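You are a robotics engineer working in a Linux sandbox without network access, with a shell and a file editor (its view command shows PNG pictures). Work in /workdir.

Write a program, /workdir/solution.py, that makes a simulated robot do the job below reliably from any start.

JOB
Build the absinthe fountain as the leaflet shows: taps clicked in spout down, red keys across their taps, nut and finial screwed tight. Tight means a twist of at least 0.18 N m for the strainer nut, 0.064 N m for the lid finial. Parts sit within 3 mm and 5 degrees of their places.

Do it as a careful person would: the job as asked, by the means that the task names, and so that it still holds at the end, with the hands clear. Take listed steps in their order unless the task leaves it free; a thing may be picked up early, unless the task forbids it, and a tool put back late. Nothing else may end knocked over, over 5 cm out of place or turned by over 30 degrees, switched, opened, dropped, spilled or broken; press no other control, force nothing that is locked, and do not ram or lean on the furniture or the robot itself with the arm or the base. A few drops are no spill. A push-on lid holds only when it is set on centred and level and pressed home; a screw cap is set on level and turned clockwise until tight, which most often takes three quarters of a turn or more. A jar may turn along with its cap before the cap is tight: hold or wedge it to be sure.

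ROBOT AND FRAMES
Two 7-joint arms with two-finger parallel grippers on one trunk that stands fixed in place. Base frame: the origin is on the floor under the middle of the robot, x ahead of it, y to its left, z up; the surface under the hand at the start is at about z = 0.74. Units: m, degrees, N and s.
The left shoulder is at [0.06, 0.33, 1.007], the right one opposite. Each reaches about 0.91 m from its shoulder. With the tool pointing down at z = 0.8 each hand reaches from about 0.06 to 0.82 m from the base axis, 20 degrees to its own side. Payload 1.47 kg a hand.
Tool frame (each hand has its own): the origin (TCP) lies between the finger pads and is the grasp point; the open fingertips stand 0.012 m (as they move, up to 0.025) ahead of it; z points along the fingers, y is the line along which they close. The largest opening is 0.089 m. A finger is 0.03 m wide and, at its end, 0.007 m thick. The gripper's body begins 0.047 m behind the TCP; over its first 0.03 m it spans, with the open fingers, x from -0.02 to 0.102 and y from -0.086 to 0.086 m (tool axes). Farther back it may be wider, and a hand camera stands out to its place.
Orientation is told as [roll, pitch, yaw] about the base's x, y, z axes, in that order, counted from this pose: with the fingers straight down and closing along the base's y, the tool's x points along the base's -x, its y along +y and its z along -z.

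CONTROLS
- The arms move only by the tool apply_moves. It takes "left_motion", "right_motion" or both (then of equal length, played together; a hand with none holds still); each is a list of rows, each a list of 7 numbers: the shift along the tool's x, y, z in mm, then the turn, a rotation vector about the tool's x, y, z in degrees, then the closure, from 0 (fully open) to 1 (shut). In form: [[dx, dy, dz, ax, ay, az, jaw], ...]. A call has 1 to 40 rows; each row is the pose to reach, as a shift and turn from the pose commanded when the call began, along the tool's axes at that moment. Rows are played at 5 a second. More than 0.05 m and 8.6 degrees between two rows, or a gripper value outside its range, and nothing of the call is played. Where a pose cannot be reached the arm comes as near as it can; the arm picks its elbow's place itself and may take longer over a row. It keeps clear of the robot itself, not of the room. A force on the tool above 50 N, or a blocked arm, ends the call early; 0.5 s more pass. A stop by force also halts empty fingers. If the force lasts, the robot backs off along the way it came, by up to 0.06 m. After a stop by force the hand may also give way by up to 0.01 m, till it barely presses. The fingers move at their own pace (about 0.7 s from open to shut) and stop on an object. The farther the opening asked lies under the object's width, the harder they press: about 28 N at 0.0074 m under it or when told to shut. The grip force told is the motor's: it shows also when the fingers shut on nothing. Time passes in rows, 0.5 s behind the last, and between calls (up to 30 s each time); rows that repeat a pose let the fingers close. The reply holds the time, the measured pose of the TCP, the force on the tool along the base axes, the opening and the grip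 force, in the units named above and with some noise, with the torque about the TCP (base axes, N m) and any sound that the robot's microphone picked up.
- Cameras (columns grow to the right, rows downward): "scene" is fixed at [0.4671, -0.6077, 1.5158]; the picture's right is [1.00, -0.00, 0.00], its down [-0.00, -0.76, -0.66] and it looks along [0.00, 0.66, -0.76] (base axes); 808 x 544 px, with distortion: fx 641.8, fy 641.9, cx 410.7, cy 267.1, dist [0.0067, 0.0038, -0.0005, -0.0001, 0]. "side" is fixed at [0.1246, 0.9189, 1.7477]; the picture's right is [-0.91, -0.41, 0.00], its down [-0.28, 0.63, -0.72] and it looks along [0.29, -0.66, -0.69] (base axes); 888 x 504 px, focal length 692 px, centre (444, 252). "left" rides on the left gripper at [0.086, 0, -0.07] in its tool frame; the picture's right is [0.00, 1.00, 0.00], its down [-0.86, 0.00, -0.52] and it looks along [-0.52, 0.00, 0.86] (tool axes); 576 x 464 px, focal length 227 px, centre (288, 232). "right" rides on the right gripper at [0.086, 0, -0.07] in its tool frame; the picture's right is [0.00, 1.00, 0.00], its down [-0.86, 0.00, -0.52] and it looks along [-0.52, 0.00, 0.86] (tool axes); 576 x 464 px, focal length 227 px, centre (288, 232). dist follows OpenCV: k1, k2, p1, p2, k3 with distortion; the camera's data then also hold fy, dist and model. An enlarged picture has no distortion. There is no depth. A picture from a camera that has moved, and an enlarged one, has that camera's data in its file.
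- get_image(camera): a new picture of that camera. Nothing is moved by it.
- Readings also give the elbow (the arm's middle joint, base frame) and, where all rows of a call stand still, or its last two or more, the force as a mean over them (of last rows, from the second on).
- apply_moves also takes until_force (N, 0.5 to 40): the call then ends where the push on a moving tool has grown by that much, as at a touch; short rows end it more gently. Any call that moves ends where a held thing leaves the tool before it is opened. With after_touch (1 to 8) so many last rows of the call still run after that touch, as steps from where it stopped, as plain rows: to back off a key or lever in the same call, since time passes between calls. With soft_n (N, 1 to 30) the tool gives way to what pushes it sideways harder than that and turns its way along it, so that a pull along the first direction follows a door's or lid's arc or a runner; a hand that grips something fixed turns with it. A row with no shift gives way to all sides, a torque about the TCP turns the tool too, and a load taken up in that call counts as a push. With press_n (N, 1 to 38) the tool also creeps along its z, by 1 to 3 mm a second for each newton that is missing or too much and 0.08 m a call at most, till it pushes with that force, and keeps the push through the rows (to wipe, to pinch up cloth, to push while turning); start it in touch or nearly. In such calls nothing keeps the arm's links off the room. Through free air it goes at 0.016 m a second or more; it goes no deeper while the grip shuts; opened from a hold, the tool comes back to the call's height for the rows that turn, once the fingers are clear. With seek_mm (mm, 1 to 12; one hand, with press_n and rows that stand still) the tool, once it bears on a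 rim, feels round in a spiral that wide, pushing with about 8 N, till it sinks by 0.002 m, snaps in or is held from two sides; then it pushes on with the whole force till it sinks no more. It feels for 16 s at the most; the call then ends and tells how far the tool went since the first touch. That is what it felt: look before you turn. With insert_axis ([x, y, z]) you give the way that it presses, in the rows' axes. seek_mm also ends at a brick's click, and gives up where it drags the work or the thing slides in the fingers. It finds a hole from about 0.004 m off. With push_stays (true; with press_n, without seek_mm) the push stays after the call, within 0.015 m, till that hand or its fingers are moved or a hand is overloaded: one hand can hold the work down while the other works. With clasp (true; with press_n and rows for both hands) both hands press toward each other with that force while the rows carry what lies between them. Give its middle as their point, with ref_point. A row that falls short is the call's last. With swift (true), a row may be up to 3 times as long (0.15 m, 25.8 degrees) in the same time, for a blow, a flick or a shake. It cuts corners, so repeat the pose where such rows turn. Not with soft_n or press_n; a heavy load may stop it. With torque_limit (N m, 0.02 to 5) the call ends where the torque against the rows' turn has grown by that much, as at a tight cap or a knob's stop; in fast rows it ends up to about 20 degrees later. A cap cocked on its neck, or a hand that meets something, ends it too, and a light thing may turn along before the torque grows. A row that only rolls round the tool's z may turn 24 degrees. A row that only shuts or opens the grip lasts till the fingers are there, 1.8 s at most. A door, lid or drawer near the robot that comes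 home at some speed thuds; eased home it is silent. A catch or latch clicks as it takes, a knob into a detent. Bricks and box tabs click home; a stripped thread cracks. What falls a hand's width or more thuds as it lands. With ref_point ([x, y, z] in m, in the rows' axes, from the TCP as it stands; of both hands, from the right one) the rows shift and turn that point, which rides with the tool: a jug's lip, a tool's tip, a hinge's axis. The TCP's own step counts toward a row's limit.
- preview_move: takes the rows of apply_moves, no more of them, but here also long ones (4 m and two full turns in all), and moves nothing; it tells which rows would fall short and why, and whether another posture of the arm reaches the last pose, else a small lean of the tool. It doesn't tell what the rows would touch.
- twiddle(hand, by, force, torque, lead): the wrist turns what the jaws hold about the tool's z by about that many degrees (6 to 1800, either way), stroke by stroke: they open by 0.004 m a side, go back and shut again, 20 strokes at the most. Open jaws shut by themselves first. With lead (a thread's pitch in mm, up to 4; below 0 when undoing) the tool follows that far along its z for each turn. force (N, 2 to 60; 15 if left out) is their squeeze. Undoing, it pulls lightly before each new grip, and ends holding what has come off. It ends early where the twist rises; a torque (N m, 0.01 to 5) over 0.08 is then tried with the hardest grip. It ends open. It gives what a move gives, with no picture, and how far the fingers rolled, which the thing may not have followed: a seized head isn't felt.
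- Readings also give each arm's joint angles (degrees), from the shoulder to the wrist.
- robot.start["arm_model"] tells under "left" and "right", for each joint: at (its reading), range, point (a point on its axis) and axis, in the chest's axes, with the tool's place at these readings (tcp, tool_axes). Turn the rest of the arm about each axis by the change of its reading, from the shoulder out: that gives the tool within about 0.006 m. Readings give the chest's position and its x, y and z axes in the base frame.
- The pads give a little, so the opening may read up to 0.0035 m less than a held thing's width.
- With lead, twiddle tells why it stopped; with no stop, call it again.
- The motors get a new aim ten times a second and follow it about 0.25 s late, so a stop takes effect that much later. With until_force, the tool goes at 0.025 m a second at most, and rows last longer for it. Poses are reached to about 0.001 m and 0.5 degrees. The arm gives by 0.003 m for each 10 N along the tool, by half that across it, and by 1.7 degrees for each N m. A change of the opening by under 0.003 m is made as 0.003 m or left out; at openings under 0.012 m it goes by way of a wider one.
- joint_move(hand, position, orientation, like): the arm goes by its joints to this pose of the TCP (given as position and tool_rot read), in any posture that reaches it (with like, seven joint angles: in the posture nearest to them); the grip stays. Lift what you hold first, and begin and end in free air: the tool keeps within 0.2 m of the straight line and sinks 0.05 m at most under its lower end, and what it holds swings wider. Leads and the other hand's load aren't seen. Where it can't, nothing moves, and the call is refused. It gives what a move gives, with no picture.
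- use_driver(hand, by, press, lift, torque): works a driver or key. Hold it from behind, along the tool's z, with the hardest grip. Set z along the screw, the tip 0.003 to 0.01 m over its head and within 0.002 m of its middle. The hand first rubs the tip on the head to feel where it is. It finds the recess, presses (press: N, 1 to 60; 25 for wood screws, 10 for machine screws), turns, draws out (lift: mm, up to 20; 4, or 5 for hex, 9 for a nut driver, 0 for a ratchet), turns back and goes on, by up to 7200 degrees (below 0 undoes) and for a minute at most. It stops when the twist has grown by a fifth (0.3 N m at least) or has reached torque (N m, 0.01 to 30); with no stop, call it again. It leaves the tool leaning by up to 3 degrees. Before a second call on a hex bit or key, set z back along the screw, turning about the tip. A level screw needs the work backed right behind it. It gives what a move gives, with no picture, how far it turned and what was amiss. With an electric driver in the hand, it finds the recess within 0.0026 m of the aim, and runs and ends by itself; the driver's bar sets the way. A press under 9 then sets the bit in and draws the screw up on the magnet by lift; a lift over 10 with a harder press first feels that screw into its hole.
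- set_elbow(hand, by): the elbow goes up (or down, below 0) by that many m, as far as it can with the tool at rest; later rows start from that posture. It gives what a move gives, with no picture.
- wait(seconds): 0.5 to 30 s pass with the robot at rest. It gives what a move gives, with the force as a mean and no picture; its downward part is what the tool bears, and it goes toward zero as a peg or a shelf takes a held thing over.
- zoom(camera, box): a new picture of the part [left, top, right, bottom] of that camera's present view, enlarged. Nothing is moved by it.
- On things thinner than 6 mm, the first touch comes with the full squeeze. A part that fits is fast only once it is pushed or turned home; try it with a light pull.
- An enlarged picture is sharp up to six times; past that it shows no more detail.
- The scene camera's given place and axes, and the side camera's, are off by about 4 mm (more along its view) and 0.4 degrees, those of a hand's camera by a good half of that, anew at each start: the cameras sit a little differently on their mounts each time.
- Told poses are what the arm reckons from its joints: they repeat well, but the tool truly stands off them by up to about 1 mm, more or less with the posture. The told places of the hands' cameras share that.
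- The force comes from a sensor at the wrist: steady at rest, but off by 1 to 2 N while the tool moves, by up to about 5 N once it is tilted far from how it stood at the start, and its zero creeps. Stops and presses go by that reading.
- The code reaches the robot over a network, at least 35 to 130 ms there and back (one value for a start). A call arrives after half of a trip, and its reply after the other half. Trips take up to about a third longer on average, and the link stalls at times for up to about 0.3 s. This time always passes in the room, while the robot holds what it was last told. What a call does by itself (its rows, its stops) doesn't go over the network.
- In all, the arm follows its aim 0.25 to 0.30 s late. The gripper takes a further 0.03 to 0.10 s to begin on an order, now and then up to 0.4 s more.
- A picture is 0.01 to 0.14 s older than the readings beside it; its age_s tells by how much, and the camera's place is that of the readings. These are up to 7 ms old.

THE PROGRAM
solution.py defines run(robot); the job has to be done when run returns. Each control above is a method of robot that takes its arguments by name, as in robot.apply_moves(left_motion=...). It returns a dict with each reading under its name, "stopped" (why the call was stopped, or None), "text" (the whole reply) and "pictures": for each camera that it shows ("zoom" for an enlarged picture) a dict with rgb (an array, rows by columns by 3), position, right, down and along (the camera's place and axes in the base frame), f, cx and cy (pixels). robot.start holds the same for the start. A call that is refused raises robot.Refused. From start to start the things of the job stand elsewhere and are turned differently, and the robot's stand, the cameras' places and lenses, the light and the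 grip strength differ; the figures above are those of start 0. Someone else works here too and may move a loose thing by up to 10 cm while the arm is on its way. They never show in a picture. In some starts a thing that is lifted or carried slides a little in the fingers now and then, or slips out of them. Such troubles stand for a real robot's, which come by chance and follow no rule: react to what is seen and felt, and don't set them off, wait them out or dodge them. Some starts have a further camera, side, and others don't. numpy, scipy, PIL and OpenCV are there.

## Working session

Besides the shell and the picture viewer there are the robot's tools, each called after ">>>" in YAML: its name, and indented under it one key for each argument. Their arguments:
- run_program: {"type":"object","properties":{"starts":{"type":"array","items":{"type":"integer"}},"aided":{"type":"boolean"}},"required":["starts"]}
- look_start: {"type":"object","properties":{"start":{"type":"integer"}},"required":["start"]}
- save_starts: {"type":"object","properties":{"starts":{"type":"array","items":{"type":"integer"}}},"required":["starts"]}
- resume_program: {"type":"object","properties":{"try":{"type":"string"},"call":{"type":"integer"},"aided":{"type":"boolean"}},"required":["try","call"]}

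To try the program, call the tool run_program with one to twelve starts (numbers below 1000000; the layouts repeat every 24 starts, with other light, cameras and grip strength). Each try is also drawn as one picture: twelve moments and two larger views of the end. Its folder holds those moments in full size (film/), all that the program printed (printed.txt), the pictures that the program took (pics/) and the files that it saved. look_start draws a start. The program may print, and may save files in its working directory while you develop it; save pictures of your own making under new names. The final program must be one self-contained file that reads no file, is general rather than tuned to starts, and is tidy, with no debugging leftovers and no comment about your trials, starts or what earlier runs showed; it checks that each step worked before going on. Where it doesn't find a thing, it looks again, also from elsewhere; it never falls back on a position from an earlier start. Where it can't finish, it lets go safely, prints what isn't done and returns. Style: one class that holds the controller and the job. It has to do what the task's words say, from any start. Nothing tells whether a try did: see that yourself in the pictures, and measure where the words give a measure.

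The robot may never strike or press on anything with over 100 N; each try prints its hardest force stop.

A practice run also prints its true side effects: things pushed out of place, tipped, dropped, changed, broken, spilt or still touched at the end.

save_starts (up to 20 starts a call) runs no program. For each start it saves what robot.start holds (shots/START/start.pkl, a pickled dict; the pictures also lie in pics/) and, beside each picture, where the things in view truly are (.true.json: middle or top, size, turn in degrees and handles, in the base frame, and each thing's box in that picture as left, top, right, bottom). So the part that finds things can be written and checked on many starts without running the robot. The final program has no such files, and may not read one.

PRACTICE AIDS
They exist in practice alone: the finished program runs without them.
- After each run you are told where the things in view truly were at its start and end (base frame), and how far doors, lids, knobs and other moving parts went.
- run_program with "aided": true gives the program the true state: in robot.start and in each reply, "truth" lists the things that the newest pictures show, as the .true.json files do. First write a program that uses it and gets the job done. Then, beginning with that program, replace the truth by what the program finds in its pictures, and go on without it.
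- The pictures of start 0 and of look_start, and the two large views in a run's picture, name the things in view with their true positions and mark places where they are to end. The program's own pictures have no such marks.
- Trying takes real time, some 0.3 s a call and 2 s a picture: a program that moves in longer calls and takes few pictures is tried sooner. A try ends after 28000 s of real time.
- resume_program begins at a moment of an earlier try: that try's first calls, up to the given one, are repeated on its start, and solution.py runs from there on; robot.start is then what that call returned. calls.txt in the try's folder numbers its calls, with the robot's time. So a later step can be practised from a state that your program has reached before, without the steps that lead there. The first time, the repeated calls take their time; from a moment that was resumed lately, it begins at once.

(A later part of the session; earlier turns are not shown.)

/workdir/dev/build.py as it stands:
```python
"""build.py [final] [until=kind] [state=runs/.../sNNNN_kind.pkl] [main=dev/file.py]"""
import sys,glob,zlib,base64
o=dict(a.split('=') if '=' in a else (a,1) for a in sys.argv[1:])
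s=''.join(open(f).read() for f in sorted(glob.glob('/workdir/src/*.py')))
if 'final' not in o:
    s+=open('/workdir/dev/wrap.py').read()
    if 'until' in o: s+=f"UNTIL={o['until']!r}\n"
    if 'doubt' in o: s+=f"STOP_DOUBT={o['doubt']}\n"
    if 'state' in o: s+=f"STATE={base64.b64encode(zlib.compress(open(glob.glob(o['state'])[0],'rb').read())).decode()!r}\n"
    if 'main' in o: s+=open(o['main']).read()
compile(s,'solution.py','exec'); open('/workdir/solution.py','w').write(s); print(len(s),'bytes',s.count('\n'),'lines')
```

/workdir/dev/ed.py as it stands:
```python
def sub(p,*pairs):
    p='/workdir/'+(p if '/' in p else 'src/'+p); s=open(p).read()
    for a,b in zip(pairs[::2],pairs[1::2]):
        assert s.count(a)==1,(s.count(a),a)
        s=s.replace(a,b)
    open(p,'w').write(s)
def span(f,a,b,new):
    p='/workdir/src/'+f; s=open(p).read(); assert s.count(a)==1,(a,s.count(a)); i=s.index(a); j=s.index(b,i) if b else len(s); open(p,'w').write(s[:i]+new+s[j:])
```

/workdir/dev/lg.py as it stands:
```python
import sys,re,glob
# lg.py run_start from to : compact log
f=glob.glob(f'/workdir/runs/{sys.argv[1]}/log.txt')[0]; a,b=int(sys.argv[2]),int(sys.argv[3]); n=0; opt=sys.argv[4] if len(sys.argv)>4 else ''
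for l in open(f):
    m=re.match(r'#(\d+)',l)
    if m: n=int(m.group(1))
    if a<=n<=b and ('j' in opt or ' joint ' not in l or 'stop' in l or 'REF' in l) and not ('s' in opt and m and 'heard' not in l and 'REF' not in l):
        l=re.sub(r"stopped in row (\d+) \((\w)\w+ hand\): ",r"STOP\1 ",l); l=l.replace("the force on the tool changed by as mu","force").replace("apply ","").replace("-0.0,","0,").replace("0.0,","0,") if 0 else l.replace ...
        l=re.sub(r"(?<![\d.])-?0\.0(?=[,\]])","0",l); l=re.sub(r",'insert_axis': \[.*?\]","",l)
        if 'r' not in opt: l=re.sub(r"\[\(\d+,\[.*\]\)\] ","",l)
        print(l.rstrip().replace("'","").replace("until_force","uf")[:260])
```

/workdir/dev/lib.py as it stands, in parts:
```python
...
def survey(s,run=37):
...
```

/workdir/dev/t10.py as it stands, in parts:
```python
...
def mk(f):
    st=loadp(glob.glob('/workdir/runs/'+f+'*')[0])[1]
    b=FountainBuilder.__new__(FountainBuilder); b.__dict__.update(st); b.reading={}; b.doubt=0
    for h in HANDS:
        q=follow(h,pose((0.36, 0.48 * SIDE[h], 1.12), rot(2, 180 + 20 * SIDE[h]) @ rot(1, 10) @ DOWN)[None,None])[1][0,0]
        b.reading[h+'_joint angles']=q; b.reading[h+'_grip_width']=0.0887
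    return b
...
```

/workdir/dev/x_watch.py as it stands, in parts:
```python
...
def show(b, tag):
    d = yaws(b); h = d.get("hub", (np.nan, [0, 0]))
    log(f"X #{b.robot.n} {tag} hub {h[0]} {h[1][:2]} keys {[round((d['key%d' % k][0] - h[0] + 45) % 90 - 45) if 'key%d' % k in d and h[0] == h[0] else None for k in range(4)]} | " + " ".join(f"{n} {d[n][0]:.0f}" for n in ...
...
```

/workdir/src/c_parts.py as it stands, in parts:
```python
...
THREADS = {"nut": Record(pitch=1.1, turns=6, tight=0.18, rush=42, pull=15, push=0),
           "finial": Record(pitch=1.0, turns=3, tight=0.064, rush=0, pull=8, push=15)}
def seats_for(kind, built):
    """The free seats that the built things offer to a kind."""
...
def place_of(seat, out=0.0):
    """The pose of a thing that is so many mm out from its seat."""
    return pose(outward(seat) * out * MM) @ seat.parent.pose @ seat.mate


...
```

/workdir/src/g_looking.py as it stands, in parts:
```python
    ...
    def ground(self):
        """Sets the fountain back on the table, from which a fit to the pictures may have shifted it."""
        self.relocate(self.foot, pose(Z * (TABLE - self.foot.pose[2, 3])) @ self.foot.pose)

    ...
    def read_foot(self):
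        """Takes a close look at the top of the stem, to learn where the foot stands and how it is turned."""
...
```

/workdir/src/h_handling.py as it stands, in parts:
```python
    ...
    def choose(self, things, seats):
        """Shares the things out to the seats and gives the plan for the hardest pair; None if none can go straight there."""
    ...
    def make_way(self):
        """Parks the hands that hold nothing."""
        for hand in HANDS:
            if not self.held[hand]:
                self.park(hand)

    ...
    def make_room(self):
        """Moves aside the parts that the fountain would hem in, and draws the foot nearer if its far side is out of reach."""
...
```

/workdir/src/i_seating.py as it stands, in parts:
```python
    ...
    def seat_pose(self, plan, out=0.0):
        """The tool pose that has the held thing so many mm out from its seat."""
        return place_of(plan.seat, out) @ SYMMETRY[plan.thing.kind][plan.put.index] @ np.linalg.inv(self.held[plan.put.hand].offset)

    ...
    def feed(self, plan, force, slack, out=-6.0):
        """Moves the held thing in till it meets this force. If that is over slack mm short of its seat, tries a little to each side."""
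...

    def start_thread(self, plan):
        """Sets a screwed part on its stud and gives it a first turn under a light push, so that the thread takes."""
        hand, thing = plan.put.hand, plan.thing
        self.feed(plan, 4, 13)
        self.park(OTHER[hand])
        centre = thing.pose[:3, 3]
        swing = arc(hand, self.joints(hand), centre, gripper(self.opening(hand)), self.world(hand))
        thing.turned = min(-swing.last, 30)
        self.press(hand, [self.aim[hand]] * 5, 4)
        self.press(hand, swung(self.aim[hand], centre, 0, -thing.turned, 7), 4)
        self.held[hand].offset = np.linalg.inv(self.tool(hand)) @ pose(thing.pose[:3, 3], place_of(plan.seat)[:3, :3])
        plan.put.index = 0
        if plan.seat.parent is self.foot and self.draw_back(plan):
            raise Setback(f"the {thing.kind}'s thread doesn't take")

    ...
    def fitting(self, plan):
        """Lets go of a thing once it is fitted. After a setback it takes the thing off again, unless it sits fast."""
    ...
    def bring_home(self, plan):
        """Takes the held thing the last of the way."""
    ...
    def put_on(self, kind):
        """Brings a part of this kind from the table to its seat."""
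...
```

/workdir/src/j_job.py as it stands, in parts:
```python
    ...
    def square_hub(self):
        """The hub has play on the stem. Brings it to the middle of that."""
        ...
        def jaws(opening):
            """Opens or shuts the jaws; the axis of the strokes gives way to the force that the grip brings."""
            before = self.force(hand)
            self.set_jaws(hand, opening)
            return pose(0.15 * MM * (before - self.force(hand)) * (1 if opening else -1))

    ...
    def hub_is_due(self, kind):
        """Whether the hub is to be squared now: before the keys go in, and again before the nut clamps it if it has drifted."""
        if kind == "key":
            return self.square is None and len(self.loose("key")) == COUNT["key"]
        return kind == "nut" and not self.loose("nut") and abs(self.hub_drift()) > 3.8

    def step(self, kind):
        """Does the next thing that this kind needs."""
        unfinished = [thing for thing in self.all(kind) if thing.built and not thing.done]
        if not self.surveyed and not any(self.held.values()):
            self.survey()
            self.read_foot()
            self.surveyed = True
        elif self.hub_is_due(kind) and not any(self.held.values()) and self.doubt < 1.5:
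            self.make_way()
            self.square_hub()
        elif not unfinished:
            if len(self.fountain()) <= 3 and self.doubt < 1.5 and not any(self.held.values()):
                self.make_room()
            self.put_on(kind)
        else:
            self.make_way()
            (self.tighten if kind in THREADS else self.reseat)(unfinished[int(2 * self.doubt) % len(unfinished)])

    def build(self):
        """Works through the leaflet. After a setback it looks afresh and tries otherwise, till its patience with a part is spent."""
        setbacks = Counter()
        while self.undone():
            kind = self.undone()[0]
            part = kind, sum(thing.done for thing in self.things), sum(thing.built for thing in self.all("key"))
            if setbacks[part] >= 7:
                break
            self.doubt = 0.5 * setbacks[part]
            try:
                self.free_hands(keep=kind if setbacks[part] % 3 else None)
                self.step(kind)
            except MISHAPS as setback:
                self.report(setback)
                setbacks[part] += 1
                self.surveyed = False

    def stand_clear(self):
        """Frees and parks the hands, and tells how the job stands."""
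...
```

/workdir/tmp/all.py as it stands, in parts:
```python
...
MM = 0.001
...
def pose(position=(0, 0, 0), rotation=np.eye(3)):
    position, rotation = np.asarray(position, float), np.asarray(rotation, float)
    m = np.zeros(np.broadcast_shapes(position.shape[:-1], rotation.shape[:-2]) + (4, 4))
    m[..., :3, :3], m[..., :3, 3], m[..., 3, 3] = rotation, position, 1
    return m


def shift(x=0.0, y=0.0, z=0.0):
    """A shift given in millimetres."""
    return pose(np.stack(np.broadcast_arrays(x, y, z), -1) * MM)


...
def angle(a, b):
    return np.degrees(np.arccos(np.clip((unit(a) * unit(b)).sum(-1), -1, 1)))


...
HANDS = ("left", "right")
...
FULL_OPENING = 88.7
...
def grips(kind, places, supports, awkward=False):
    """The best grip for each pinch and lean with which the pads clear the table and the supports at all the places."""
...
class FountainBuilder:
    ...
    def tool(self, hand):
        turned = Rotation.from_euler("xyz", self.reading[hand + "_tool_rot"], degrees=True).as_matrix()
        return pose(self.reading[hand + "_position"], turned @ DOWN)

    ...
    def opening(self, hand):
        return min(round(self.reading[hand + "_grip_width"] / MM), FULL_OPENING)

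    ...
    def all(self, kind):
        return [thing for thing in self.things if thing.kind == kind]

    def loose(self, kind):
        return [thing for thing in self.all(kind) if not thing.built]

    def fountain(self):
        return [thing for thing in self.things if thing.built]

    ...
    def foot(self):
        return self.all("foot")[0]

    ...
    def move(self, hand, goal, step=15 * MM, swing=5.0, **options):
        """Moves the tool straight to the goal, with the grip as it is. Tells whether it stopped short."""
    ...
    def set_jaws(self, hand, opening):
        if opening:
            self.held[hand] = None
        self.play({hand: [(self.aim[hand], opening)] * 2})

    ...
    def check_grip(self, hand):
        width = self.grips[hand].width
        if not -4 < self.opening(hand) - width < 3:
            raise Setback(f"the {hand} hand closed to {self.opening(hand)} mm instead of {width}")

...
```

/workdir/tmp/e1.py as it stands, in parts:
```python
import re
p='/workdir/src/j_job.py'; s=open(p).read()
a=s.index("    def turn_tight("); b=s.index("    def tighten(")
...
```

```bash
cd /workdir/dev; cat > e_tmp.py <<'EOF'
from ed import *
sub('i_seating.py', '''    def start_thread(self, plan):
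        """Sets a screwed part on its stud and gives it a first turn under a light push, so that the thread takes."""
        hand, thing = plan.put.hand, plan.thing
        self.feed(plan, 4, 13)
''', '''    def settle(self, plan):
        """Lets the nut slide onto its stud between loosened pads, for in a firm grip it jolts the keys as its thread catches.

        Tells whether it got so far without touching the stud.
        """
        hand, hold = plan.put.hand, self.held[plan.put.hand]
        if self.move(hand, self.seat_pose(plan, 13.5), step=MM, until_force=2.5):
            return False
        self.set_jaws(hand, self.opening(hand) + 5)
        self.set_jaws(hand, 0)
        self.check_grip(hand)
        hold.thing.pose = shift(z=-5.5) @ hold.thing.pose
        hold.offset, self.held[hand] = np.linalg.inv(self.tool(hand)) @ hold.thing.pose, hold
        return True

    def start_thread(self, plan):
        """Sets a screwed part on its stud and gives it a first turn under a light push, so that the thread takes."""
        hand, thing = plan.put.hand, plan.thing
        if thing.kind != "nut" or not self.settle(plan):
            self.feed(plan, 4, 13)
''')
span('j_job.py','    def step(self, kind):','    def build(self):','''    def step(self, kind):
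        """Does the next thing that this kind needs; after setbacks, the parts that are left take turns."""
        free = not any(self.held.values())
        left = [thing for thing in self.all(kind) if free and thing.built and not thing.done] + self.loose(kind)[:1]
        thing = left[int(2 * self.doubt) % len(left)] if left else None
        if free and not self.surveyed:
            self.survey()
            self.read_foot()
            self.surveyed = True
        elif free and self.hub_is_due(kind) and self.doubt < 1.5:
            self.make_way()
            self.square_hub()
        elif thing and thing.built:
            self.make_way()
            (self.tighten if kind in THREADS else self.reseat)(thing)
        else:
            if free and len(self.fountain()) <= 3 and self.doubt < 1.5:
                self.make_room()
            self.put_on(kind)

''')
EOF
python3 e_tmp.py
cat > x_settle.py <<'EOF'
def main(b):
    h = "left"; nut = b.all("nut")[0]
    b.aim = {k: b.tool(k) for k in HANDS}; b.jaws[h] = 0; b.jaws["right"] = FULL_OPENING; b.ground()
    seat = seats_for("nut", b.fountain())[0]
    at = pose(b.foot.pose[:3, 3] + Z * 199 * MM, place_of(seat)[:3, :3])
    hold = b.held[h] = Record(thing=nut, offset=np.linalg.inv(b.tool(h)) @ at); nut.pose = at
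    b.grips[h] = Record(tool=np.linalg.inv(hold.offset), width=25.6, spare=14, cost=0)
    plan = Record(thing=nut, seat=seat, put=Record(hand=h, index=0))
    show(b, "hover")
    with b.fitting(plan):
        b.bring_home(plan)
    show(b, "on")
    b.build(); b.stand_clear(); show(b, "end")
EOF
cd ..; (sed -n '1,/^def main/p' dev/x_watch.py | head -n -1; cat dev/x_settle.py) > tmp/x_settle.py; python3 dev/build.py state=runs/061_start18/s1006_nut.pkl main=tmp/x_settle.py; (cd dev; cat > t16.py <<'EOF'
from t10 import *
import lib
b=mk('061_start14/s0324'); b.ground(); seats=seats_for('tap',b.fountain()); things=b.loose('tap')
print([t.pose[:3,3].round(3) for t in things],[round(angle(t.pose[:3,2],Z)) for t in things],[place_of(s)[:3,3].round(3) for s in seats])
for t in things:
    print([ (lambda p: p and (p.put.hand,round(p.cost,1)))(b.choose([t],[s])) for s in seats],flush=True)
EOF
timeout 500 python3 t16.py)
```

```text
200336 bytes 2468 lines
[array([0.454, 0.179, 0.764]), array([0.453, 0.231, 0.766]), array([0.456, 0.126, 0.766]), array([ 0.715, -0.231,  0.749])] [0, 0, 0, 90] [array([ 0.6  , -0.014,  0.893]), array([ 0.674, -0.081,  0.893]), array([ 0.741, -0.008,  0.893]), array([0.668, 0.059, 0.893])]
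[('right', np.float64(5.4)), ('right', np.float64(5.4)), None, ('left', np.float64(5.4))]
[('right', np.float64(5.3)), ('right', np.float64(5.4)), None, ('left', np.float64(5.5))]
[('right', np.float64(5.2)), ('right', np.float64(5.2)), ('right', np.float64(8.8)), ('left', np.float64(5.4))]
[None, None, None, None]
```

>>> resume_program:
  try: "061_start18"
  call: 1059
  aided: true

```text
start 18: the program ran to its end; ended at 2607 s after 397 calls; force stops 0; side effects: none; picture: runs/068_start18/film.png
truly, at the start (base frame, m): stem sleeve middle [0.492, -0.14, 0.79], turned -115.0 degrees; tap hub middle [0.501, -0.051, 0.755], turned -145.0 degrees; tap key middle [0.774, 0.01, 0.756], turned -145.0 degrees; tap key middle [0.787, 0.051, 0.756], turned -80.0 degrees; tap key middle [0.382, -0.017, 0.756], turned -30.0 degrees; tap key middle [0.446, -0.199, 0.756], turned 62.0 degrees; bowl seal middle [0.665, -0.105, 0.744], turned 21.0 degrees; fountain bowl middle [0.719, 0.284, 0.782], turned 160.0 degrees; fountain lid middle [0.56, 0.257, 0.765], turned 98.0 degrees; drip tap middle [0.415, 0.269, 0.761], turned -81.0 degrees; drip tap middle [0.424, 0.218, 0.761], turned -81.0 degrees; drip tap middle [0.432, 0.166, 0.761], turned -81.0 degrees; drip tap middle [0.44, 0.115, 0.761], turned -81.0 degrees; strainer nut middle [0.511, -0.227, 0.752], turned 51.0 degrees; lid finial middle [0.574, -0.107, 0.751], turned -142.0 degrees; tap holder middle [0.434, 0.193, 0.748], turned -81.0 degrees
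truly, at the end (base frame, m): stem sleeve middle [0.62, 0.09, 0.83], turned -101.0 degrees; tap hub middle [0.62, 0.09, 0.895], turned 90.0 degrees; tap key middle [0.62, 0.019, 0.906], turned 177.0 degrees; tap key middle [0.621, 0.161, 0.906], turned 1.0 degrees; tap key middle [0.549, 0.091, 0.906], turned 89.0 degrees; tap key middle [0.691, 0.089, 0.906], turned 91.0 degrees; bowl seal middle [0.621, 0.09, 0.914], turned 39.0 degrees; fountain bowl middle [0.62, 0.09, 0.961], turned 101.0 degrees; fountain lid middle [0.62, 0.092, 1.022], turned 62.0 degrees; drip tap middle [0.561, 0.091, 0.889], turned -90.0 degrees; drip tap middle [0.62, 0.031, 0.889], turned 0.0 degrees; drip tap middle [0.621, 0.15, 0.889], turned 180.0 degrees; drip tap middle [0.679, 0.09, 0.889], turned 90.0 degrees; strainer nut middle [0.62, 0.09, 0.957], turned -60.0 degrees; lid finial middle [0.62, 0.092, 1.053], turned -129.0 degrees; juniper bitters bottle middle [0.51, 0.535, 0.792], turned 0.0 degrees
2098 s: the nut is tight at 0.31 N m
2109 s: the nut sits: 0.9 mm, 1.3 degrees
2217 s: the lid sits: 0.8 mm, 0.0 degrees
2435 s: the finial is tight at 0.13 N m
2450 s: the finial sits: 0.2 mm, 0.1 degrees
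2521 s: the key sits: 0.3 mm, 1.5 degrees
2547 s: the key sits: 0.8 mm, 1.2 degrees
2574 s: the key sits: 0.2 mm, 1.3 degrees
2596 s: the key sits: 0.7 mm, 1.0 degrees
2606 s: the fountain is built
calls 1383 real 1193 cpu 117
```

```bash
cd /workdir; grep -E "^X " runs/068_start18/log.txt | cut -c1-120 | head -30; python3 dev/lg.py 068_start18 1006 1020 | cut -c1-200
```

```text
X #1006 hover hub 90.0 [0.62, 0.09] keys [1, 2, -1, -2] | foot -90 sleeve -100 bowl 101 nut -30
X #1015 start_thread hub 90.0 [0.62, 0.09] keys [1, 2, -1, -2] | foot -90 sleeve -100 bowl 101 nut -60
X #1017 on hub 90.0 [0.62, 0.09] keys [1, 2, -1, -2] | foot -90 sleeve -100 bowl 101 nut -60
X #1036 pre-turn_tight hub 90.0 [0.62, 0.09] keys [1, 2, -1, -2] | foot -90 sleeve -100 bowl 101 nut -60
X #1112 turn_tight hub 90.0 [0.62, 0.09] keys [1, 2, -1, -2] | foot -90 sleeve -100 bowl 101 nut -60
X #1120 approve hub 90.0 [0.62, 0.09] keys [1, 2, -1, -2] | foot -90 sleeve -100 bowl 101 nut -60
X #1161 pre-feed hub 90.0 [0.62, 0.09] keys [1, 2, -1, -2] | foot -90 sleeve -100 bowl 101 nut -60 lid 76
X #1162 feed hub 90.0 [0.62, 0.09] keys [1, 2, -1, -2] | foot -90 sleeve -100 bowl 101 nut -60 lid 76
X #1169 approve hub 90.0 [0.62, 0.09] keys [1, 2, -1, -2] | foot -90 sleeve -100 bowl 101 nut -60 lid 76
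X #1200 pre-feed hub 90.0 [0.62, 0.09] keys [1, 2, -1, -2] | foot -90 sleeve -100 bowl 101 nut -60 lid 76 finial -113
X #1201 feed hub 90.0 [0.62, 0.09] keys [1, 2, -1, -2] | foot -90 sleeve -100 bowl 101 nut -60 lid 76 finial -113
X #1205 start_thread hub 90.0 [0.62, 0.09] keys [1, 2, -1, -2] | foot -90 sleeve -100 bowl 101 nut -60 lid 76 finial -11
X #1228 pre-turn_tight hub 90.0 [0.62, 0.09] keys [1, 2, -1, -2] | foot -90 sleeve -100 bowl 101 nut -60 lid 76 finial -
X #1299 turn_tight hub 90.0 [0.62, 0.09] keys [1, 1, -1, -2] | foot -90 sleeve -101 bowl 101 nut -60 lid 62 finial -129
X #1308 approve hub 90.0 [0.62, 0.09] keys [1, 1, -1, -2] | foot -90 sleeve -101 bowl 101 nut -60 lid 62 finial -129
X #1334 approve hub 90.0 [0.62, 0.09] keys [1, 1, -1, -3] | foot -90 sleeve -101 bowl 101 nut -60 lid 62 finial -129
X #1350 approve hub 90.0 [0.62, 0.09] keys [1, 1, -1, -3] | foot -90 sleeve -101 bowl 101 nut -60 lid 62 finial -129
X #1365 approve hub 90.0 [0.62, 0.09] keys [1, 1, -1, -3] | foot -90 sleeve -101 bowl 101 nut -60 lid 62 finial -129
X #1379 approve hub 90.0 [0.62, 0.09] keys [1, 1, -1, -3] | sleeve -101 bowl 101 nut -60 lid 62 finial -129
X #1383 end hub 90.0 [0.62, 0.09] keys [1, 1, -1, -3] | sleeve -101 bowl 101 nut -60 lid 62 finial -129
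#1007 1895.9 {uf: 2.5} l p=[616.4,92.6,1008.7] r=[0.1,20.6,150.1] F=[0.3,0.8,0.2] M=[-0.1,0.1,-0.06] w=26.1
#1008 1897.1  l p=[616.4,92.6,1008.7] r=[0.1,20.6,150.1] F=[0.3,0.6,0.6] M=[-0.07,0.08,-0.06] w=30.3
#1009 1898.3  l p=[616.3,92.6,1008.7] r=[0.1,20.6,150.1] F=[0.3,0.6,0.5] M=[-0.07,0.09,-0.07] w=26.1
#1012 1904.7 {press_n: 4} l p=[616.3,92.6,1008.7] r=[0.1,20.7,150.1] F=[-1.0,1.2,4.4] M=[-0.06,0.18,-0.07] w=26.1
#1013 1906.3 {press_n: 4} l p=[618.0,94.0,1008.6] r=[0.1,21.0,120.1] F=[0.7,-0.2,4.0] M=[-0.22,0.17,-0.05] w=26.1
#1014 1907.9 {uf: 4} l p=[618.0,94.0,1008.6] r=[0.1,20.9,120.1] F=[1.0,0,0.7] M=[-0.23,0,-0.06] w=26.1 STOP5 forcech
#1015 1909.3 {uf: 4} l p=[618.0,94.0,1008.6] r=[0.1,20.9,120.1] F=[1.9,-0.6,0.6] M=[-0.21,0.09,-0.06] w=26.1 STOP4 forcech
X #1015 start_thread hub 90.0 [0.62, 0.09] keys [1, 2, -1, -2] | foot -90 sleeve -100 bowl 101 nut -60
#1016 1910.6  l p=[617.3,95.0,1008.7] r=[0.1,20.9,120.1] F=[0.7,0.9,0.4] M=[-0.11,0.11,-0.08] w=39.6
#1017 1912.8  l p=[607.7,113.6,1065.4] r=[0.1,21.0,120.1] F=[0.7,0.9,0.5] M=[-0.1,0.12,-0.08] w=39.6
X #1017 on hub 90.0 [0.62, 0.09] keys [1, 2, -1, -2] | foot -90 sleeve -100 bowl 101 nut -60
== step nut at call 1017 clock 1912.8 real 53 cpu 1
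== turning left lean 0 arc 50..-70 cost 4.2
```

```bash
cd /workdir; grep -H -E "STOPOVER|RELAY" runs/05[2-8]*/log.txt runs/061*/log.txt | sed -E 's/runs\///; s/\/log.txt:== take//; s/ +/ /g' | awk '{print $1,$2,$NF}' | sort | uniq -c | awk '{printf "%s %s %s x%s; ", $2,$3,$4,$1} END{print ""}'; echo; grep -H SETBACK runs/05[2-8]*/log.txt runs/061*/log.txt | sed -E 's/runs\///; s/\/log.txt:== / /' | cut -c1-110
```

```text
052_start0 nut RELAY x1; 052_start2 finial STOPOVER x1; 052_start2 nut RELAY x1; 052_start3 nut STOPOVER x1; 052_start5 finial STOPOVER x1; 052_start5 nut STOPOVER x1; 054_start1 nut STOPOVER x1; 054_start4 nut STOPOVER x3; 054_start6 key STOPOVER x1; 054_start6 nut RELAY x2; 054_start7 nut RELAY x2; 056_start10 nut RELAY x1; 056_start11 finial STOPOVER x2; 056_start11 hub STOPOVER x1; 056_start11 key STOPOVER x1; 056_start11 nut STOPOVER x2; 056_start12 finial STOPOVER x2; 056_start12 key STOPOVER x1; 056_start12 nut STOPOVER x1; 056_start9 bowl STOPOVER x1; 056_start9 finial STOPOVER x1; 056_start9 nut STOPOVER x1; 057_start13 nut RELAY x1; 057_start28 finial STOPOVER x1; 057_start28 nut STOPOVER x1; 057_start30 nut RELAY x1; 057_start31 nut RELAY x1; 057_start36 finial STOPOVER x1; 057_start36 key STOPOVER x1; 057_start36 nut RELAY x1; 057_start36 nut STOPOVER x2; 058_start26 finial STOPOVER x1; 058_start26 nut RELAY x1; 058_start35 finial STOPOVER x1; 058_start35 hub STOPOVER x1; 058_start35 nut STOPOVER x2; 058_start37 nut RELAY x1; 058_start54 nut RELAY x2; 058_start60 finial STOPOVER x1; 058_start60 key STOPOVER x1; 058_start60 nut STOPOVER x1; 061_start14 tap STOPOVER x43; 061_start15 nut RELAY x2; 061_start16 nut STOPOVER x2; 061_start17 nut STOPOVER x1; 061_start18 nut RELAY x1; 061_start19 finial STOPOVER x1; 061_start19 key STOPOVER x6; 

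052_start0 #800 1441s SETBACK the right hand closed to 0 mm instead of 42
052_start0 #1417 2767s SETBACK no hand can get at the key
052_start0 #1468 2906s SETBACK no hand can get at the key
052_start2 #253 434s SETBACK the left hand met something before it could grip
052_start2 #964 1696s SETBACK the bowl isn't where it was
052_start3 #191 334s SETBACK no way for the left arm
052_start3 #1040 1862s SETBACK the nut isn't seen in the hand as it should be
054_start1 #154 288s SETBACK the hub isn't where it was
054_start1 #1315 2414s SETBACK no hand can get at the key
054_start1 #1370 2555s SETBACK no hand can get at the key
054_start1 #1422 2687s SETBACK no hand can get at the key
054_start1 #1476 2827s SETBACK no hand can get at the key
054_start4 #152 266s SETBACK the hub isn't where it was
054_start4 #365 651s SETBACK the tap stops 11 mm short of its seat
054_start4 #976 1818s SETBACK no way for the left arm
054_start4 #1034 1928s SETBACK the nut isn't seen in the hand as it should be
054_start4 #1051 1962s SETBACK the nut isn't seen in the hand as it should be
054_start4 #1142 2168s SETBACK the nut isn't seen in the hand as it should be
054_start6 #672 1144s SETBACK the seal isn't where it was
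054_start6 #833 1510s SETBACK no way for the left arm
054_start6 #1180 2222s SETBACK the lid stops 6 mm short of its seat
054_start6 #1434 2730s SETBACK the key isn't seen in its place
054_start6 #1482 2849s SETBACK the key isn't seen in its place
054_start6 #1711 3330s SETBACK no key was found
054_start6 #1757 3463s SETBACK the key isn't where it was
054_start6 #1852 3714s SETBACK no key was found
054_start6 #1947 3960s SETBACK no key was found
054_start7 #840 1467s SETBACK no way for the left arm
054_start7 #1310 2464s SETBACK no hand can get at the key
054_start7 #1375 2611s SETBACK the key isn't seen in its place
054_start7 #1425 2744s SETBACK the key isn't seen in its place
054_start7 #1479 2880s SETBACK the key isn't seen in its place
054_start7 #1532 3014s SETBACK the key isn't seen in its place
056_start11 #938 1573s SETBACK the right hand closed to 31 mm instead of 25.6
056_start11 #1250 2231s SETBACK no way for the left arm
056_start12 #817 1520s SETBACK the bowl isn't seen in the hand as it should be
056_start12 #1439 2845s SETBACK no hand can get at the key
056_start12 #1502 3002s SETBACK no hand can get at the key
056_start12 #1556 3147s SETBACK no hand can get at the key
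056_start12 #1608 3281s SETBACK no hand can get at the key
056_start12 #1664 3420s SETBACK no hand can get at the key
056_start12 #1721 3567s SETBACK no hand can get at the key
056_start12 #1779 3712s SETBACK no hand can get at the key
056_start9 #536 972s SETBACK the hub doesn't turn freely
056_start9 #925 1686s SETBACK the bowl stops 4 mm short of its seat
056_start9 #985 1776s SETBACK the bowl stops 4 mm short of its seat
056_start9 #1047 1870s SETBACK the bowl stops 4 mm short of its seat
057_start13 #1243 2431s SETBACK no hand can get at the key
057_start13 #1309 2610s SETBACK the fountain doesn't turn freely
057_start13 #1430 2873s SETBACK the fountain doesn't turn freely
057_start28 #1307 2448s SETBACK the fountain doesn't turn freely
057_start30 #534 949s SETBACK the hub doesn't turn freely
057_start30 #1394 2693s SETBACK the fountain doesn't turn freely
057_start31 #1263 2319s SETBACK the fountain doesn't turn freely
057_start36 #875 1540s SETBACK the right hand closed to 26 mm instead of 22
057_start36 #1363 2556s SETBACK the fountain doesn't turn freely
058_start26 #1411 2686s SETBACK no hand can get at the key
058_start35 #895 1622s SETBACK the right hand closed to 30 mm instead of 25.6
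058_start35 #1403 2675s SETBACK the finial doesn't get tight
058_start35 #1853 3646s SETBACK no hand can get at the key
058_start37 #787 1398s SETBACK the bowl isn't where it was
058_start37 #1266 2470s SETBACK the finial doesn't get tight
058_start37 #1465 2896s SETBACK no hand can get at the key
058_start37 #1585 3233s SETBACK the stem isn't seen where it should be
058_start37 #1976 4062s SETBACK no hand can get at the key
058_start54 #872 1517s SETBACK no way for the left arm
058_start54 #1411 2656s SETBACK the stem isn't seen where it should be
058_start54 #1503 2891s SETBACK no hand can get at the key
058_start54 #1589 3130s SETBACK the stem isn't seen where it should be
058_start54 #1643 3301s SETBACK no hand can get at the key
058_start54 #1706 3460s SETBACK the stem isn't seen where it should be
058_start54 #1763 3638s SETBACK no hand can get at the key
058_start54 #1850 3881s SETBACK the right arm was stopped on its way
058_start54 #1976 4134s SETBACK no hand can get at the key
058_start54 #2233 4742s SETBACK no hand can get at the key
058_start54 #2351 5060s SETBACK the stem isn't seen where it should be
058_start54 #2389 5168s SETBACK the stem isn't seen where it should be
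058_start54 #2427 5277s SETBACK the stem isn't seen where it should be
058_start60 #1368 2659s SETBACK no hand can get at the key
061_start14 #259 425s SETBACK the left hand met something before it could grip
061_start14 #289 486s SETBACK the tap isn't where it was
061_start14 #763 1327s SETBACK the tap won't lie so that it can be fitted
061_start14 #996 1813s SETBACK the tap won't lie so that it can be fitted
061_start14 #1229 2313s SETBACK the tap won't lie so that it can be fitted
061_start14 #1457 2790s SETBACK the tap won't lie so that it can be fitted
061_start14 #1689 3266s SETBACK the tap won't lie so that it can be fitted
061_start14 #1898 3692s SETBACK the tap won't lie so that it can be fitted
061_start14 #2134 4182s SETBACK the tap won't lie so that it can be fitted
061_start15 #855 1578s SETBACK the nut slipped out of the right hand
061_start16 #828 1508s SETBACK the left hand closed to 29 mm instead of 25.6
061_start16 #1132 2188s SETBACK the right hand met something before it could grip
061_start17 #351 562s SETBACK the tap stops 13 mm short of its seat
061_start17 #487 820s SETBACK the right hand met something before it could grip
061_start18 #478 822s SETBACK the right hand met something before it could grip
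061_start18 #1475 2690s SETBACK no hand can get at the key
061_start18 #1523 2813s SETBACK the key isn't seen in its place
061_start18 #1579 2954s SETBACK no hand can get at the key
061_start18 #1634 3091s SETBACK no hand can get at the key
061_start18 #1689 3233s SETBACK no hand can get at the key
061_start18 #1743 3376s SETBACK no hand can get at the key
061_start18 #1799 3516s SETBACK no hand can get at the key
061_start18 #1852 3651s SETBACK no hand can get at the key
061_start18 #1906 3785s SETBACK no hand can get at the key
061_start19 #733 1264s SETBACK no key was found
061_start19 #783 1405s SETBACK the right hand closed to 29 mm instead of 22.6
061_start19 #836 1539s SETBACK the right hand closed to 26 mm instead of 22.6
061_start19 #883 1664s SETBACK the key isn't where it was
061_start19 #934 1793s SETBACK the key isn't where it was
061_start19 #1011 1987s SETBACK the key isn't where it was
061_start19 #1059 2114s SETBACK the key isn't where it was
```

```bash
cd /workdir; cat src/d_wide.py
```

```text
# ---------------------------------------------------------------- finding things by colour in wide pictures

# Typical colours as they differ from the table's wood: log red/green, log blue/green, brightness.
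PALETTE = {
    "wood": [(0, 0, 0), (0, 0, -0.25), (-0.05, 0.1, 0.1), (0.05, -0.08, -0.1)],
    "steel": [(-0.27, 0.32, 0.4), (-0.27, 0.32, -0.1), (-0.18, 0.24, 0), (-0.27, 0.32, -0.5), (-0.15, 0.22, -0.6)],
    "brass": [(-0.22, 0.05, 0.45), (-0.1, -0.2, 0.25), (-0.03, -0.35, -0.2), (0.1, -0.7, -0.2), (0.25, -1, -0.3)],
    "red": [(0.3, 0.1, -0.1), (0.8, 0.1, -0.3)],
    "green": [(-0.22, -0.02, -0.15), (-0.4, 0.1, -0.25), (-0.7, -0.1, -0.4)],
}
COLOUR = {name: i for i, name in enumerate(PALETTE)}
COLOUR.update(glass=COLOUR["green"], black=COLOUR["steel"])
WORKSPACE = ((0.25, 1.0), (-0.55, 0.55))
NEARBY = np.array([shift(x, y) @ turn(2, a) for x, y, a in product((-1, 0, 1), (-1, 0, 1), (-3, 0, 3))])


def classify(view):
    """Each pixel's share in each colour of the palette."""
    red, blue, light = np.moveaxis(view.colours, -1, 0)
    brown = (red > 0.08) & (red < 0.6) & (blue < -0.1) & (blue > -0.7) & (light > 2.2)
    colours = view.colours - (np.median(view.colours[brown], axis=0) if brown.any() else 0)
    gaps = np.dstack([np.min([(((colours - sample) / (0.07, 0.1, 0.2)) ** 2).sum(-1) for sample in samples], 0)
                      for samples in PALETTE.values()])
    shares = np.exp((gaps.min(-1, keepdims=True) - gaps) / 2)
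    return (shares / shares.sum(-1, keepdims=True)).astype(np.float32)


def uncovered(view, solids):
    """One where the picture shows none of the solids, zero on them and at its border."""
    mask = np.zeros(view.colours.shape[:2], np.uint8)
    mask[2:-2, 2:-2] = 1
    for solid in solids[(solids["size"] > 0).all(1)]:
        points = surface(solid[None], 10 * MM)
        points = points[(points - view.eye) @ view.camera[:3, 2] > 5 * MM]
        if len(points):
            cv2.fillConvexPoly(mask, cv2.convexHull(np.rint(project(view, points)).astype(np.int32)), 0)
    return mask


def poll(views, points, colours):
    """For each view, how much the points show these colours, and whether it sees them at all."""
    shares, seen = [], []
    for view in views:
        height, width = view.open.shape
        u, v = np.moveaxis(np.clip(project(view, points) + 0.5, 0, (width - 1, height - 1)).astype(int), -1, 0)
        seen.append(view.open[v, u])
        shares.append(view.shares[v, u, colours] * seen[-1])
    return np.array(shares), np.array(seen)


def template(solids):
    """Coloured points inside resting solids, and points on the table round them."""
    solids = solids[(solids["size"] > 0).all(1)]
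    skin = surface(solids)
    cloud = np.random.default_rng(0).uniform(skin.min(0), skin.max(0), (4000, 3))
    depth = distance(solids, cloud)
    inside = np.nonzero(depth.min(0) < -MM)[0][:40]
    directions = circle(1, 0, 0.25)
    rim = skin[(skin @ directions.T).argmax(0)] * (1, 1, 0) + directions * 5 * MM
    lengths = np.r_[0, np.cumsum(np.linalg.norm(np.roll(rim, -1, 0) - rim, axis=1))]
    around = [np.interp(spaced(24, 1) * lengths[-1], lengths[:-1], rim[:, i], period=lengths[-1]) for i in range(3)]
    return Record(inside=cloud[inside], around=np.stack(around, 1), raised=skin[:, 2].min() > 3 * MM,
                  colours=np.array([COLOUR[c] for c in solids["colour"][depth.argmin(0)[inside]]]))


def likeness(views, shape, places):
    """How much the views look as if the template stood at each of the places, from 0 to 1."""
    def spread(points):
        return points @ places[:, :3, :3].transpose(0, 2, 1) + places[:, None, :3, 3]

    shares, seen = poll(views, spread(shape.inside), shape.colours)
    filled = shares.sum((0, 2)) / (seen.sum((0, 2)) + 0.3 * len(shape.inside))
    shares, seen = poll(views, spread(shape.around), COLOUR["wood"])
    if shape.raised:
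        shares = shares + poll(views, spread(shape.around), COLOUR["black"])[0]
    return filled * (shares.max(0).sum(1) + 1) / (seen.max(0).sum(1) + 2)


def cells(area, step, height):
    return np.stack(np.meshgrid(np.arange(*area[0], step), np.arange(*area[1], step), [height], indexing="ij"), -1)[:, :, 0]


def bare(views, points):
    """Whether some view sees wood through each point."""
    return poll(views, points, COLOUR["wood"])[0].max(0) > 0.6


def table_top(views):
    """The x and y limits of the wooden top, as far as the views show it."""
    grid = cells(WORKSPACE, 5 * MM, TABLE)
    patches, _ = ndimage.label(ndimage.binary_opening(bare(views, grid), iterations=2))
    top = grid[patches == np.bincount(patches[patches > 0], minlength=2).argmax()]
    return np.stack([top.min(0), top.max(0)], 1)[:2]


def search(views, kind, area):
    """The likeliest poses of a kind within the area (x and y limits), best first: (likeness, pose)."""
    found = []
    for rest in RESTS[kind]:
        lying = resting(kind, rest)
        shape = template(moved(lying, SHAPES[kind]))
        reach = np.linalg.norm(shape.around, axis=1)
        grid = cells(area, np.clip(reach.min() / 5, 2 * MM, 5 * MM), TABLE).reshape(-1, 3)
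        core = np.linalg.norm(shape.inside[:, :2], axis=1).argmin()
        shares, seen = poll(views, grid + shape.inside[core] * Z, shape.colours[core])
        grid = grid[shares.sum(0) > 0.3 * seen.sum(0)]
        grid = grid[bare(views, grid[:, None] + circle(reach.max() + 0.02 * shape.raised, 0, 1)).mean(1) > 0.3]
        yaws = np.arange(0, 360, 15 if np.ptp(reach) > 3 * MM else 360)
        scores = np.array([likeness(views, shape, pose(grid, rot(2, yaw))) for yaw in yaws])
        best, turned = scores.max(0), yaws[scores.argmax(0)]
        while len(grid) and best.max() > 0.2:
            i = best.argmax()
            near = pose(grid[i], rot(2, turned[i])) @ NEARBY
            for _ in range(3):
                scores = likeness(views, shape, near)
                near = near[scores.argmax()] @ NEARBY
            found.append((scores.max() * (1 if rest is RESTS[kind][0] else 0.85), near[len(near) // 2] @ lying))
            best = best * (np.linalg.norm(grid - grid[i], axis=1) > 1.5 * reach.min()) * (best > best[i] - 0.3)
    return sorted(found, key=lambda entry: -entry[0])


def find_clutter(views, area, things):
    """Points on walls round whatever stands on or beside the wooden top and is none of the known things."""
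    step = 10 * MM
    grid = cells(((area[0, 0] + step, 1.15), (-0.7, 0.7)), step, TABLE)
    wood, seen = poll(views, grid, COLOUR["wood"])
    known = cKDTree(skin_of(*things)[:, :2]).query(grid[..., :2])[0] < 15 * MM
    covered = ndimage.binary_opening((wood.sum(0) < 0.55 * seen.sum(0)) & ~known, np.ones((2, 2)))
    covered |= ndimage.binary_closing(covered, np.ones((7, 7))) & ~known
    heights = np.arange(0, 0.24, step)
    beside = area[1, 0] - grid[..., 1:2]
    filled = covered[..., None] & ((beside < -2 * step) | (heights < 1.5 * beside))
    return (grid[:, :, None] + heights[:, None] * Z)[filled & ~ndimage.binary_erosion(filled)]


def middle(thing):
    skin = skin_of(thing)
    return (skin.min(0) + skin.max(0)) / 2


def on_table(thing, unsure, turns):
    """A thing to be fitted that may have slid (mm) and turned (degrees) on the table."""
    return make_body(SHAPES[thing.kind], thing.pose, (unsure, unsure, 0.6), (0, 0, turns))


def rate(views, kind, at, likely=1.0):
    """A thing fitted to wide views, with a score for how sure it is."""
    thing = make_thing(kind, at)
    body = on_table(thing, 3, 8)
    fit(views, [body], 1.2 * MM)
    thing.pose, thing.likely, thing.score = body.pose, likely, likely * body.quality
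    return thing


def candidates(views, kind, area, count):
    """Things of a kind that the views may show."""
    found = [rate(views, kind, at, likely) for likely, at in search(views, kind, area)[:count + 3]]
    for thing in found[:2]:
        if kind in ("hub", "nut", "finial") and abs(thing.pose[2, 2]) < 0.5:
            found.append(rate(views, kind, about(middle(thing), 180) @ thing.pose, thing.likely))
        elif kind == "hub":
            found.append(rate(views, kind, thing.pose @ shift(z=30) @ turn(0, 180), 0.7 * thing.likely))
    return found


def taps_in(views, holder):
    """The taps that the holder may hold, with their pegs to either side."""
    return [rate(views, "tap", holder.pose @ turn(2, a) @ slot, 0.8) for a in (0, 180) for slot in TAP_SLOTS]


def follow_foot(views, area, built):
    """Shifts what is built to where the views show its foot."""
    for foot in [thing for thing in built if thing.kind == "foot"]:
        found = [rate(views, "foot", foot.pose)] + candidates(views, "foot", area, 1)
        ways = [(other.pose - foot.pose)[:3, 3] * (1, 1, 0) for other in found]
        scores = [other.score / other.likely - np.linalg.norm(way) for other, way in zip(found, ways)]
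        for thing in built:
            thing.pose = pose(ways[np.argmax(scores)]) @ thing.pose


def recognise(views, area, known):
    """The things on the table besides the known ones; each keeps the other poses that it may be in as rivals."""
    def cover(things):
        for view in views:
            view.open &= uncovered(view, solids_of(*things))
            view.blockers = join(view.blockers, opaque(solids_of(*things)))

    def choose(found, count):
        for _ in range(count):
            best = max(found, key=lambda thing: thing.score, default=None)
            if best and best.score > 0.3:
                near = [np.linalg.norm(middle(thing) - middle(best)) < 20 * MM + 0.3 * np.ptp(SKINS[best.kind]) for thing in found]
                best.rivals = [thing.pose for thing, close in zip(found, near)
                               if close and thing is not best and thing.score > 0.6 * best.score]
                found = [thing for thing, close in zip(found, near) if not close]
                things.append(best)
                if best.kind != "tap holder":
                    cover([best])

    def lacking(kind):
        return COUNT.get(kind, 1) - sum(thing.kind == kind for thing in known + things)

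    things = []
    for view in views:
        view.open, view.blockers = uncovered(view, view.hands), view.hands
    follow_foot(views, area, known)
    cover(known)
    for kind in RESTS:
        if lacking(kind):
            choose(candidates(views, kind, area, lacking(kind)), lacking(kind))
        if things and things[-1].kind == kind == "tap holder":
            holder = things[-1]
            choose(taps_in(views, holder), lacking("tap"))
            cover([holder])
    return things
```

```bash
cd /workdir; python3 dev/lg.py 061_start17 470 490 | cut -c1-170; echo; python3 dev/lg.py 061_start18 468 480 | cut -c1-170; echo; python3 dev/lg.py 061_start16 1118 1134 | cut -c1-170; echo;  python3 dev/lg.py 061_start17 322 334 | cut -c1-190
```

```text
   m0472_35_tap q=0.73/471 d=[-1.0,1.6,-0.1] r=[0,0,0] q=0.60/361 d=[0,0.1,-0.3] r=[0.1,0.4,-0.3]
   m0472_36_tap q=0.73/472 d=[0.1,1.4,-0.2] r=[0,0,0] q=0.55/391 d=[1.5,0,12.5] r=[-0.1,0.1,-0.6]
   m0472_37_tap q=0.73/471 d=[-0.8,1.6,-0.3] r=[0,0,0] q=0.60/377 d=[0.4,0,25.7] r=[0.4,0.6,-0.2]
#473 796.3  l p=[615.9,158.6,907.0] r=[0.2,-9.9,-87.8] F=[-0.4,0,-0.4] M=[0.04,-0.03,0.04] w=5.9
#474 798.3 {uf: 3} l p=[616.1,145.8,906.9] r=[0.2,-10.0,-87.9] F=[-0.4,0.1,-0.1] M=[0,-0.03,0.03] w=5.9
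#475 799.7  r p=[544.2,27.8,939.0] r=[58.3,-14.3,-50.0] F=[-0.6,0.6,0.5] M=[-0.08,0.07,-0.09] w=50.5
   m0479_38_foot q=0.64/178 d=[3.0,-1.4,-4.2] r=[0,0,0]
#480 806.6  r p=[583.6,28.8,979.4] r=[0.2,40.1,-163.0] F=[0.2,-0.1,0.7] M=[0,0.11,0.01] w=50.5
#481 807.7  r p=[583.6,28.9,978.4] r=[0.2,40.1,-163.0] F=[0.2,0.1,0.9] M=[-0.02,0.13,0] w=20.5
#482 810.3 {uf: 6} r p=[612.7,37.6,941.7] r=[0.2,40.1,-163.0] F=[0.2,0.3,0.6] M=[-0.04,0.1,-0.01] w=20.5
#483 812.1 {uf: 6} r p=[617.0,38.8,939.0] r=[0.1,40.2,-163.1] F=[0.1,0.8,2.2] M=[0.05,0.07,0.01] w=20.8 STOP4 forcec
#484 813.1  r p=[616.4,38.6,939.1] r=[0.1,40.2,-163.1] F=[0.7,1.0,3.1] M=[0.02,0.05,-0.04] w=20.8
#485 815.3  r p=[579.2,27.4,983.5] r=[0.2,40.1,-163.1] F=[0,0.2,0.5] M=[-0.02,0.06,-0.02] w=20.5
#486 817.7 {uf: 4} l p=[615.8,160.2,907.3] r=[0.2,-9.9,-87.8] F=[-0.4,0.1,-0.3] M=[0.02,-0.02,0.04] w=5.9
#487 819.9  l p=[616.0,158.9,941.8] r=[0.2,-9.9,-87.8] F=[-0.4,0,-0.5] M=[0.03,-0.02,0.02] w=5.9
== #487 820s SETBACK the right hand met something before it could grip
== step tap at call 487 clock 819.9 real 1200 cpu 214

   m0470_30_foot q=0.66/67 d=[2.7,0,0.2] r=[0,0,0]
#471 808.0  r p=[568.0,73.0,960.6] r=[0.1,60.1,-162.8] F=[0.8,-1.0,-0.6] M=[0.1,-0.01,0.13] w=49.5
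#472 809.4  r p=[567.9,73.1,960.7] r=[0.1,60.1,-162.8] F=[0.8,-1.0,-0.5] M=[0.1,0,0.13] w=20.7
#473 812.1 {uf: 6} r p=[606.6,85.3,937.0] r=[0.1,60.1,-162.7] F=[0.5,-0.9,-0.5] M=[0.1,-0.02,0.11] w=20.7
#474 813.9 {uf: 6} r p=[612.2,88.1,935.7] r=[0.1,60.2,-162.8] F=[1.4,-0.7,1.6] M=[0.11,-0.06,0.09] w=20.7 STOP4 forcec
#475 814.9  r p=[611.7,87.4,935.6] r=[-0.1,60.3,-162.9] F=[2.2,0.1,2.1] M=[0.16,-0.06,0.12] w=20.7
#476 817.1  r p=[562.0,71.4,963.7] r=[0,60.1,-162.9] F=[1.0,-1.1,-0.7] M=[0.12,-0.02,0.14] w=20.7
#477 819.5 {uf: 4} l p=[617.4,211.2,903.4] r=[0.2,0,92.2] F=[0,0.8,-0.7] M=[-0.09,0,-0.01] w=6.0
#478 821.7  l p=[617.2,211.6,938.9] r=[0.1,0,92.2] F=[-0.4,1.0,-0.8] M=[-0.13,-0.05,0] w=6.0
== #478 822s SETBACK the right hand met something before it could grip
== step tap at call 478 clock 821.7 real 1312 cpu 340

== take finial at [ 0.441 -0.274  0.758] w=23 right lean 20 cost 2.0 -> right lean 80 cost 1.9
#1123 2173.7  r p=[359.8,-480.0,1119.7] r=[0,10.2,160.0] F=[1.5,-0.4,0.8] M=[0.03,0.26,0.05] w=49.9
   m1128_87_finial q=0.85/186 d=[-2.5,-3.3,-5.5] r=[0,0,-13.8]
   m1128_88_finial q=0.27/113 d=[-2.6,-0.8,0] r=[0,0,-3.8]
   m1128_89_finial q=0.28/85 d=[-1.4,-2.3,0] r=[0,0,0]
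#1129 2182.4  r p=[472.2,-286.5,816.8] r=[0.2,20.1,-23.4] F=[1.7,-0.5,0.1] M=[0.03,0.26,0.05] w=49.9
#1130 2183.6  r p=[472.2,-286.7,816.9] r=[0.2,20.1,-23.4] F=[1.4,-0.2,0] M=[0.01,0.23,0.06] w=36.8
#1131 2186.2 {uf: 6} r p=[457.5,-279.7,772.7] r=[0.2,20.2,-23.4] F=[1.3,-0.6,-0.6] M=[0.08,0.23,0.04] w=36.8
#1132 2188.0 {uf: 6} r p=[456.7,-279.6,768.1] r=[0,19.9,-23.5] F=[1.4,-0.3,0.1] M=[-0.01,0.22,0.07] w=36.8 STOP4 forcec
== #1132 2188s SETBACK the right hand met something before it could grip
#1133 2189.0  r p=[456.6,-279.5,768.1] r=[0,19.9,-23.5] F=[1.3,-0.6,0.2] M=[0.04,0.21,0.04] w=36.8
#1134 2191.2  r p=[475.2,-288.4,825.2] r=[0.1,19.9,-23.5] F=[1.0,-0.7,-0.5] M=[0.09,0.2,0.02] w=36.8
== step finial at call 1134 clock 2191.2 real 3273 cpu 588

#322 525.4  r p=[623.8,-77.9,898.8] r=[0,-25.0,92.5] F=[-0.2,-0.2,-0.3] M=[-0.01,-0.03,0] w=5.9
#323 526.9 {uf: 3} r p=[623.2,-75.8,898.7] r=[0,-25.0,92.5] F=[0,-1.5,0] M=[0.02,0,0.02] w=5.9 STOP4 forcec
#324 527.8  r p=[624.5,-77.7,899.6] r=[0,-24.9,92.0] F=[0.1,0.1,-0.2] M=[-0.05,0.02,0.03] w=5.9
#325 529.3 {uf: 3} r p=[624.4,-75.3,899.1] r=[0,-24.9,92.0] F=[0,-0.9,0.2] M=[-0.07,0,0.02] w=5.9 STOP5 forcec
#326 530.3  r p=[625.0,-77.9,899.8] r=[0,-24.9,92.0] F=[-0.1,0,0] M=[-0.05,0,0.02] w=5.9
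#327 531.7 {uf: 3} r p=[625.2,-75.6,899.9] r=[0,-24.9,92.0] F=[0.3,-0.8,-0.4] M=[-0.02,0.02,0.01] w=5.9 STOP4 forcec
#328 532.7  r p=[624.5,-78.1,900.8] r=[0,-25.0,92.0] F=[-0.2,0.2,-0.2] M=[-0.06,-0.02,0.01] w=5.9
#329 534.1 {uf: 3} r p=[624.5,-75.7,900.7] r=[0,-24.9,92.0] F=[-0.1,-0.8,-0.8] M=[-0.01,-0.02,-0.01] w=5.9 STOP4 forcec
#330 535.1  r p=[623.8,-78.2,901.8] r=[0,-24.9,92.0] F=[-0.3,-0.3,-0.2] M=[0.01,-0.03,0] w=5.9
#331 536.7 {uf: 3} r p=[623.9,-73.5,902.6] r=[0,-25.0,92.0] F=[-0.3,-0.1,0.2] M=[0.02,-0.02,0.02] w=5.9 STOP5 forcec
#332 537.7  r p=[622.8,-76.7,900.3] r=[0,-24.9,92.0] F=[0.2,0.1,-0.1] M=[-0.06,0.04,0.04] w=5.9
#333 538.9 {uf: 3} r p=[622.9,-75.6,900.2] r=[0,-24.9,92.0] F=[0.2,-0.8,-0.3] M=[-0.01,0.01,0.01] w=5.9 STOP3 forcec
#334 540.0  r p=[621.8,-78.5,900.8] r=[0,-24.9,92.5] F=[-0.3,-0.1,-0.1] M=[-0.03,-0.02,0] w=5.9
```

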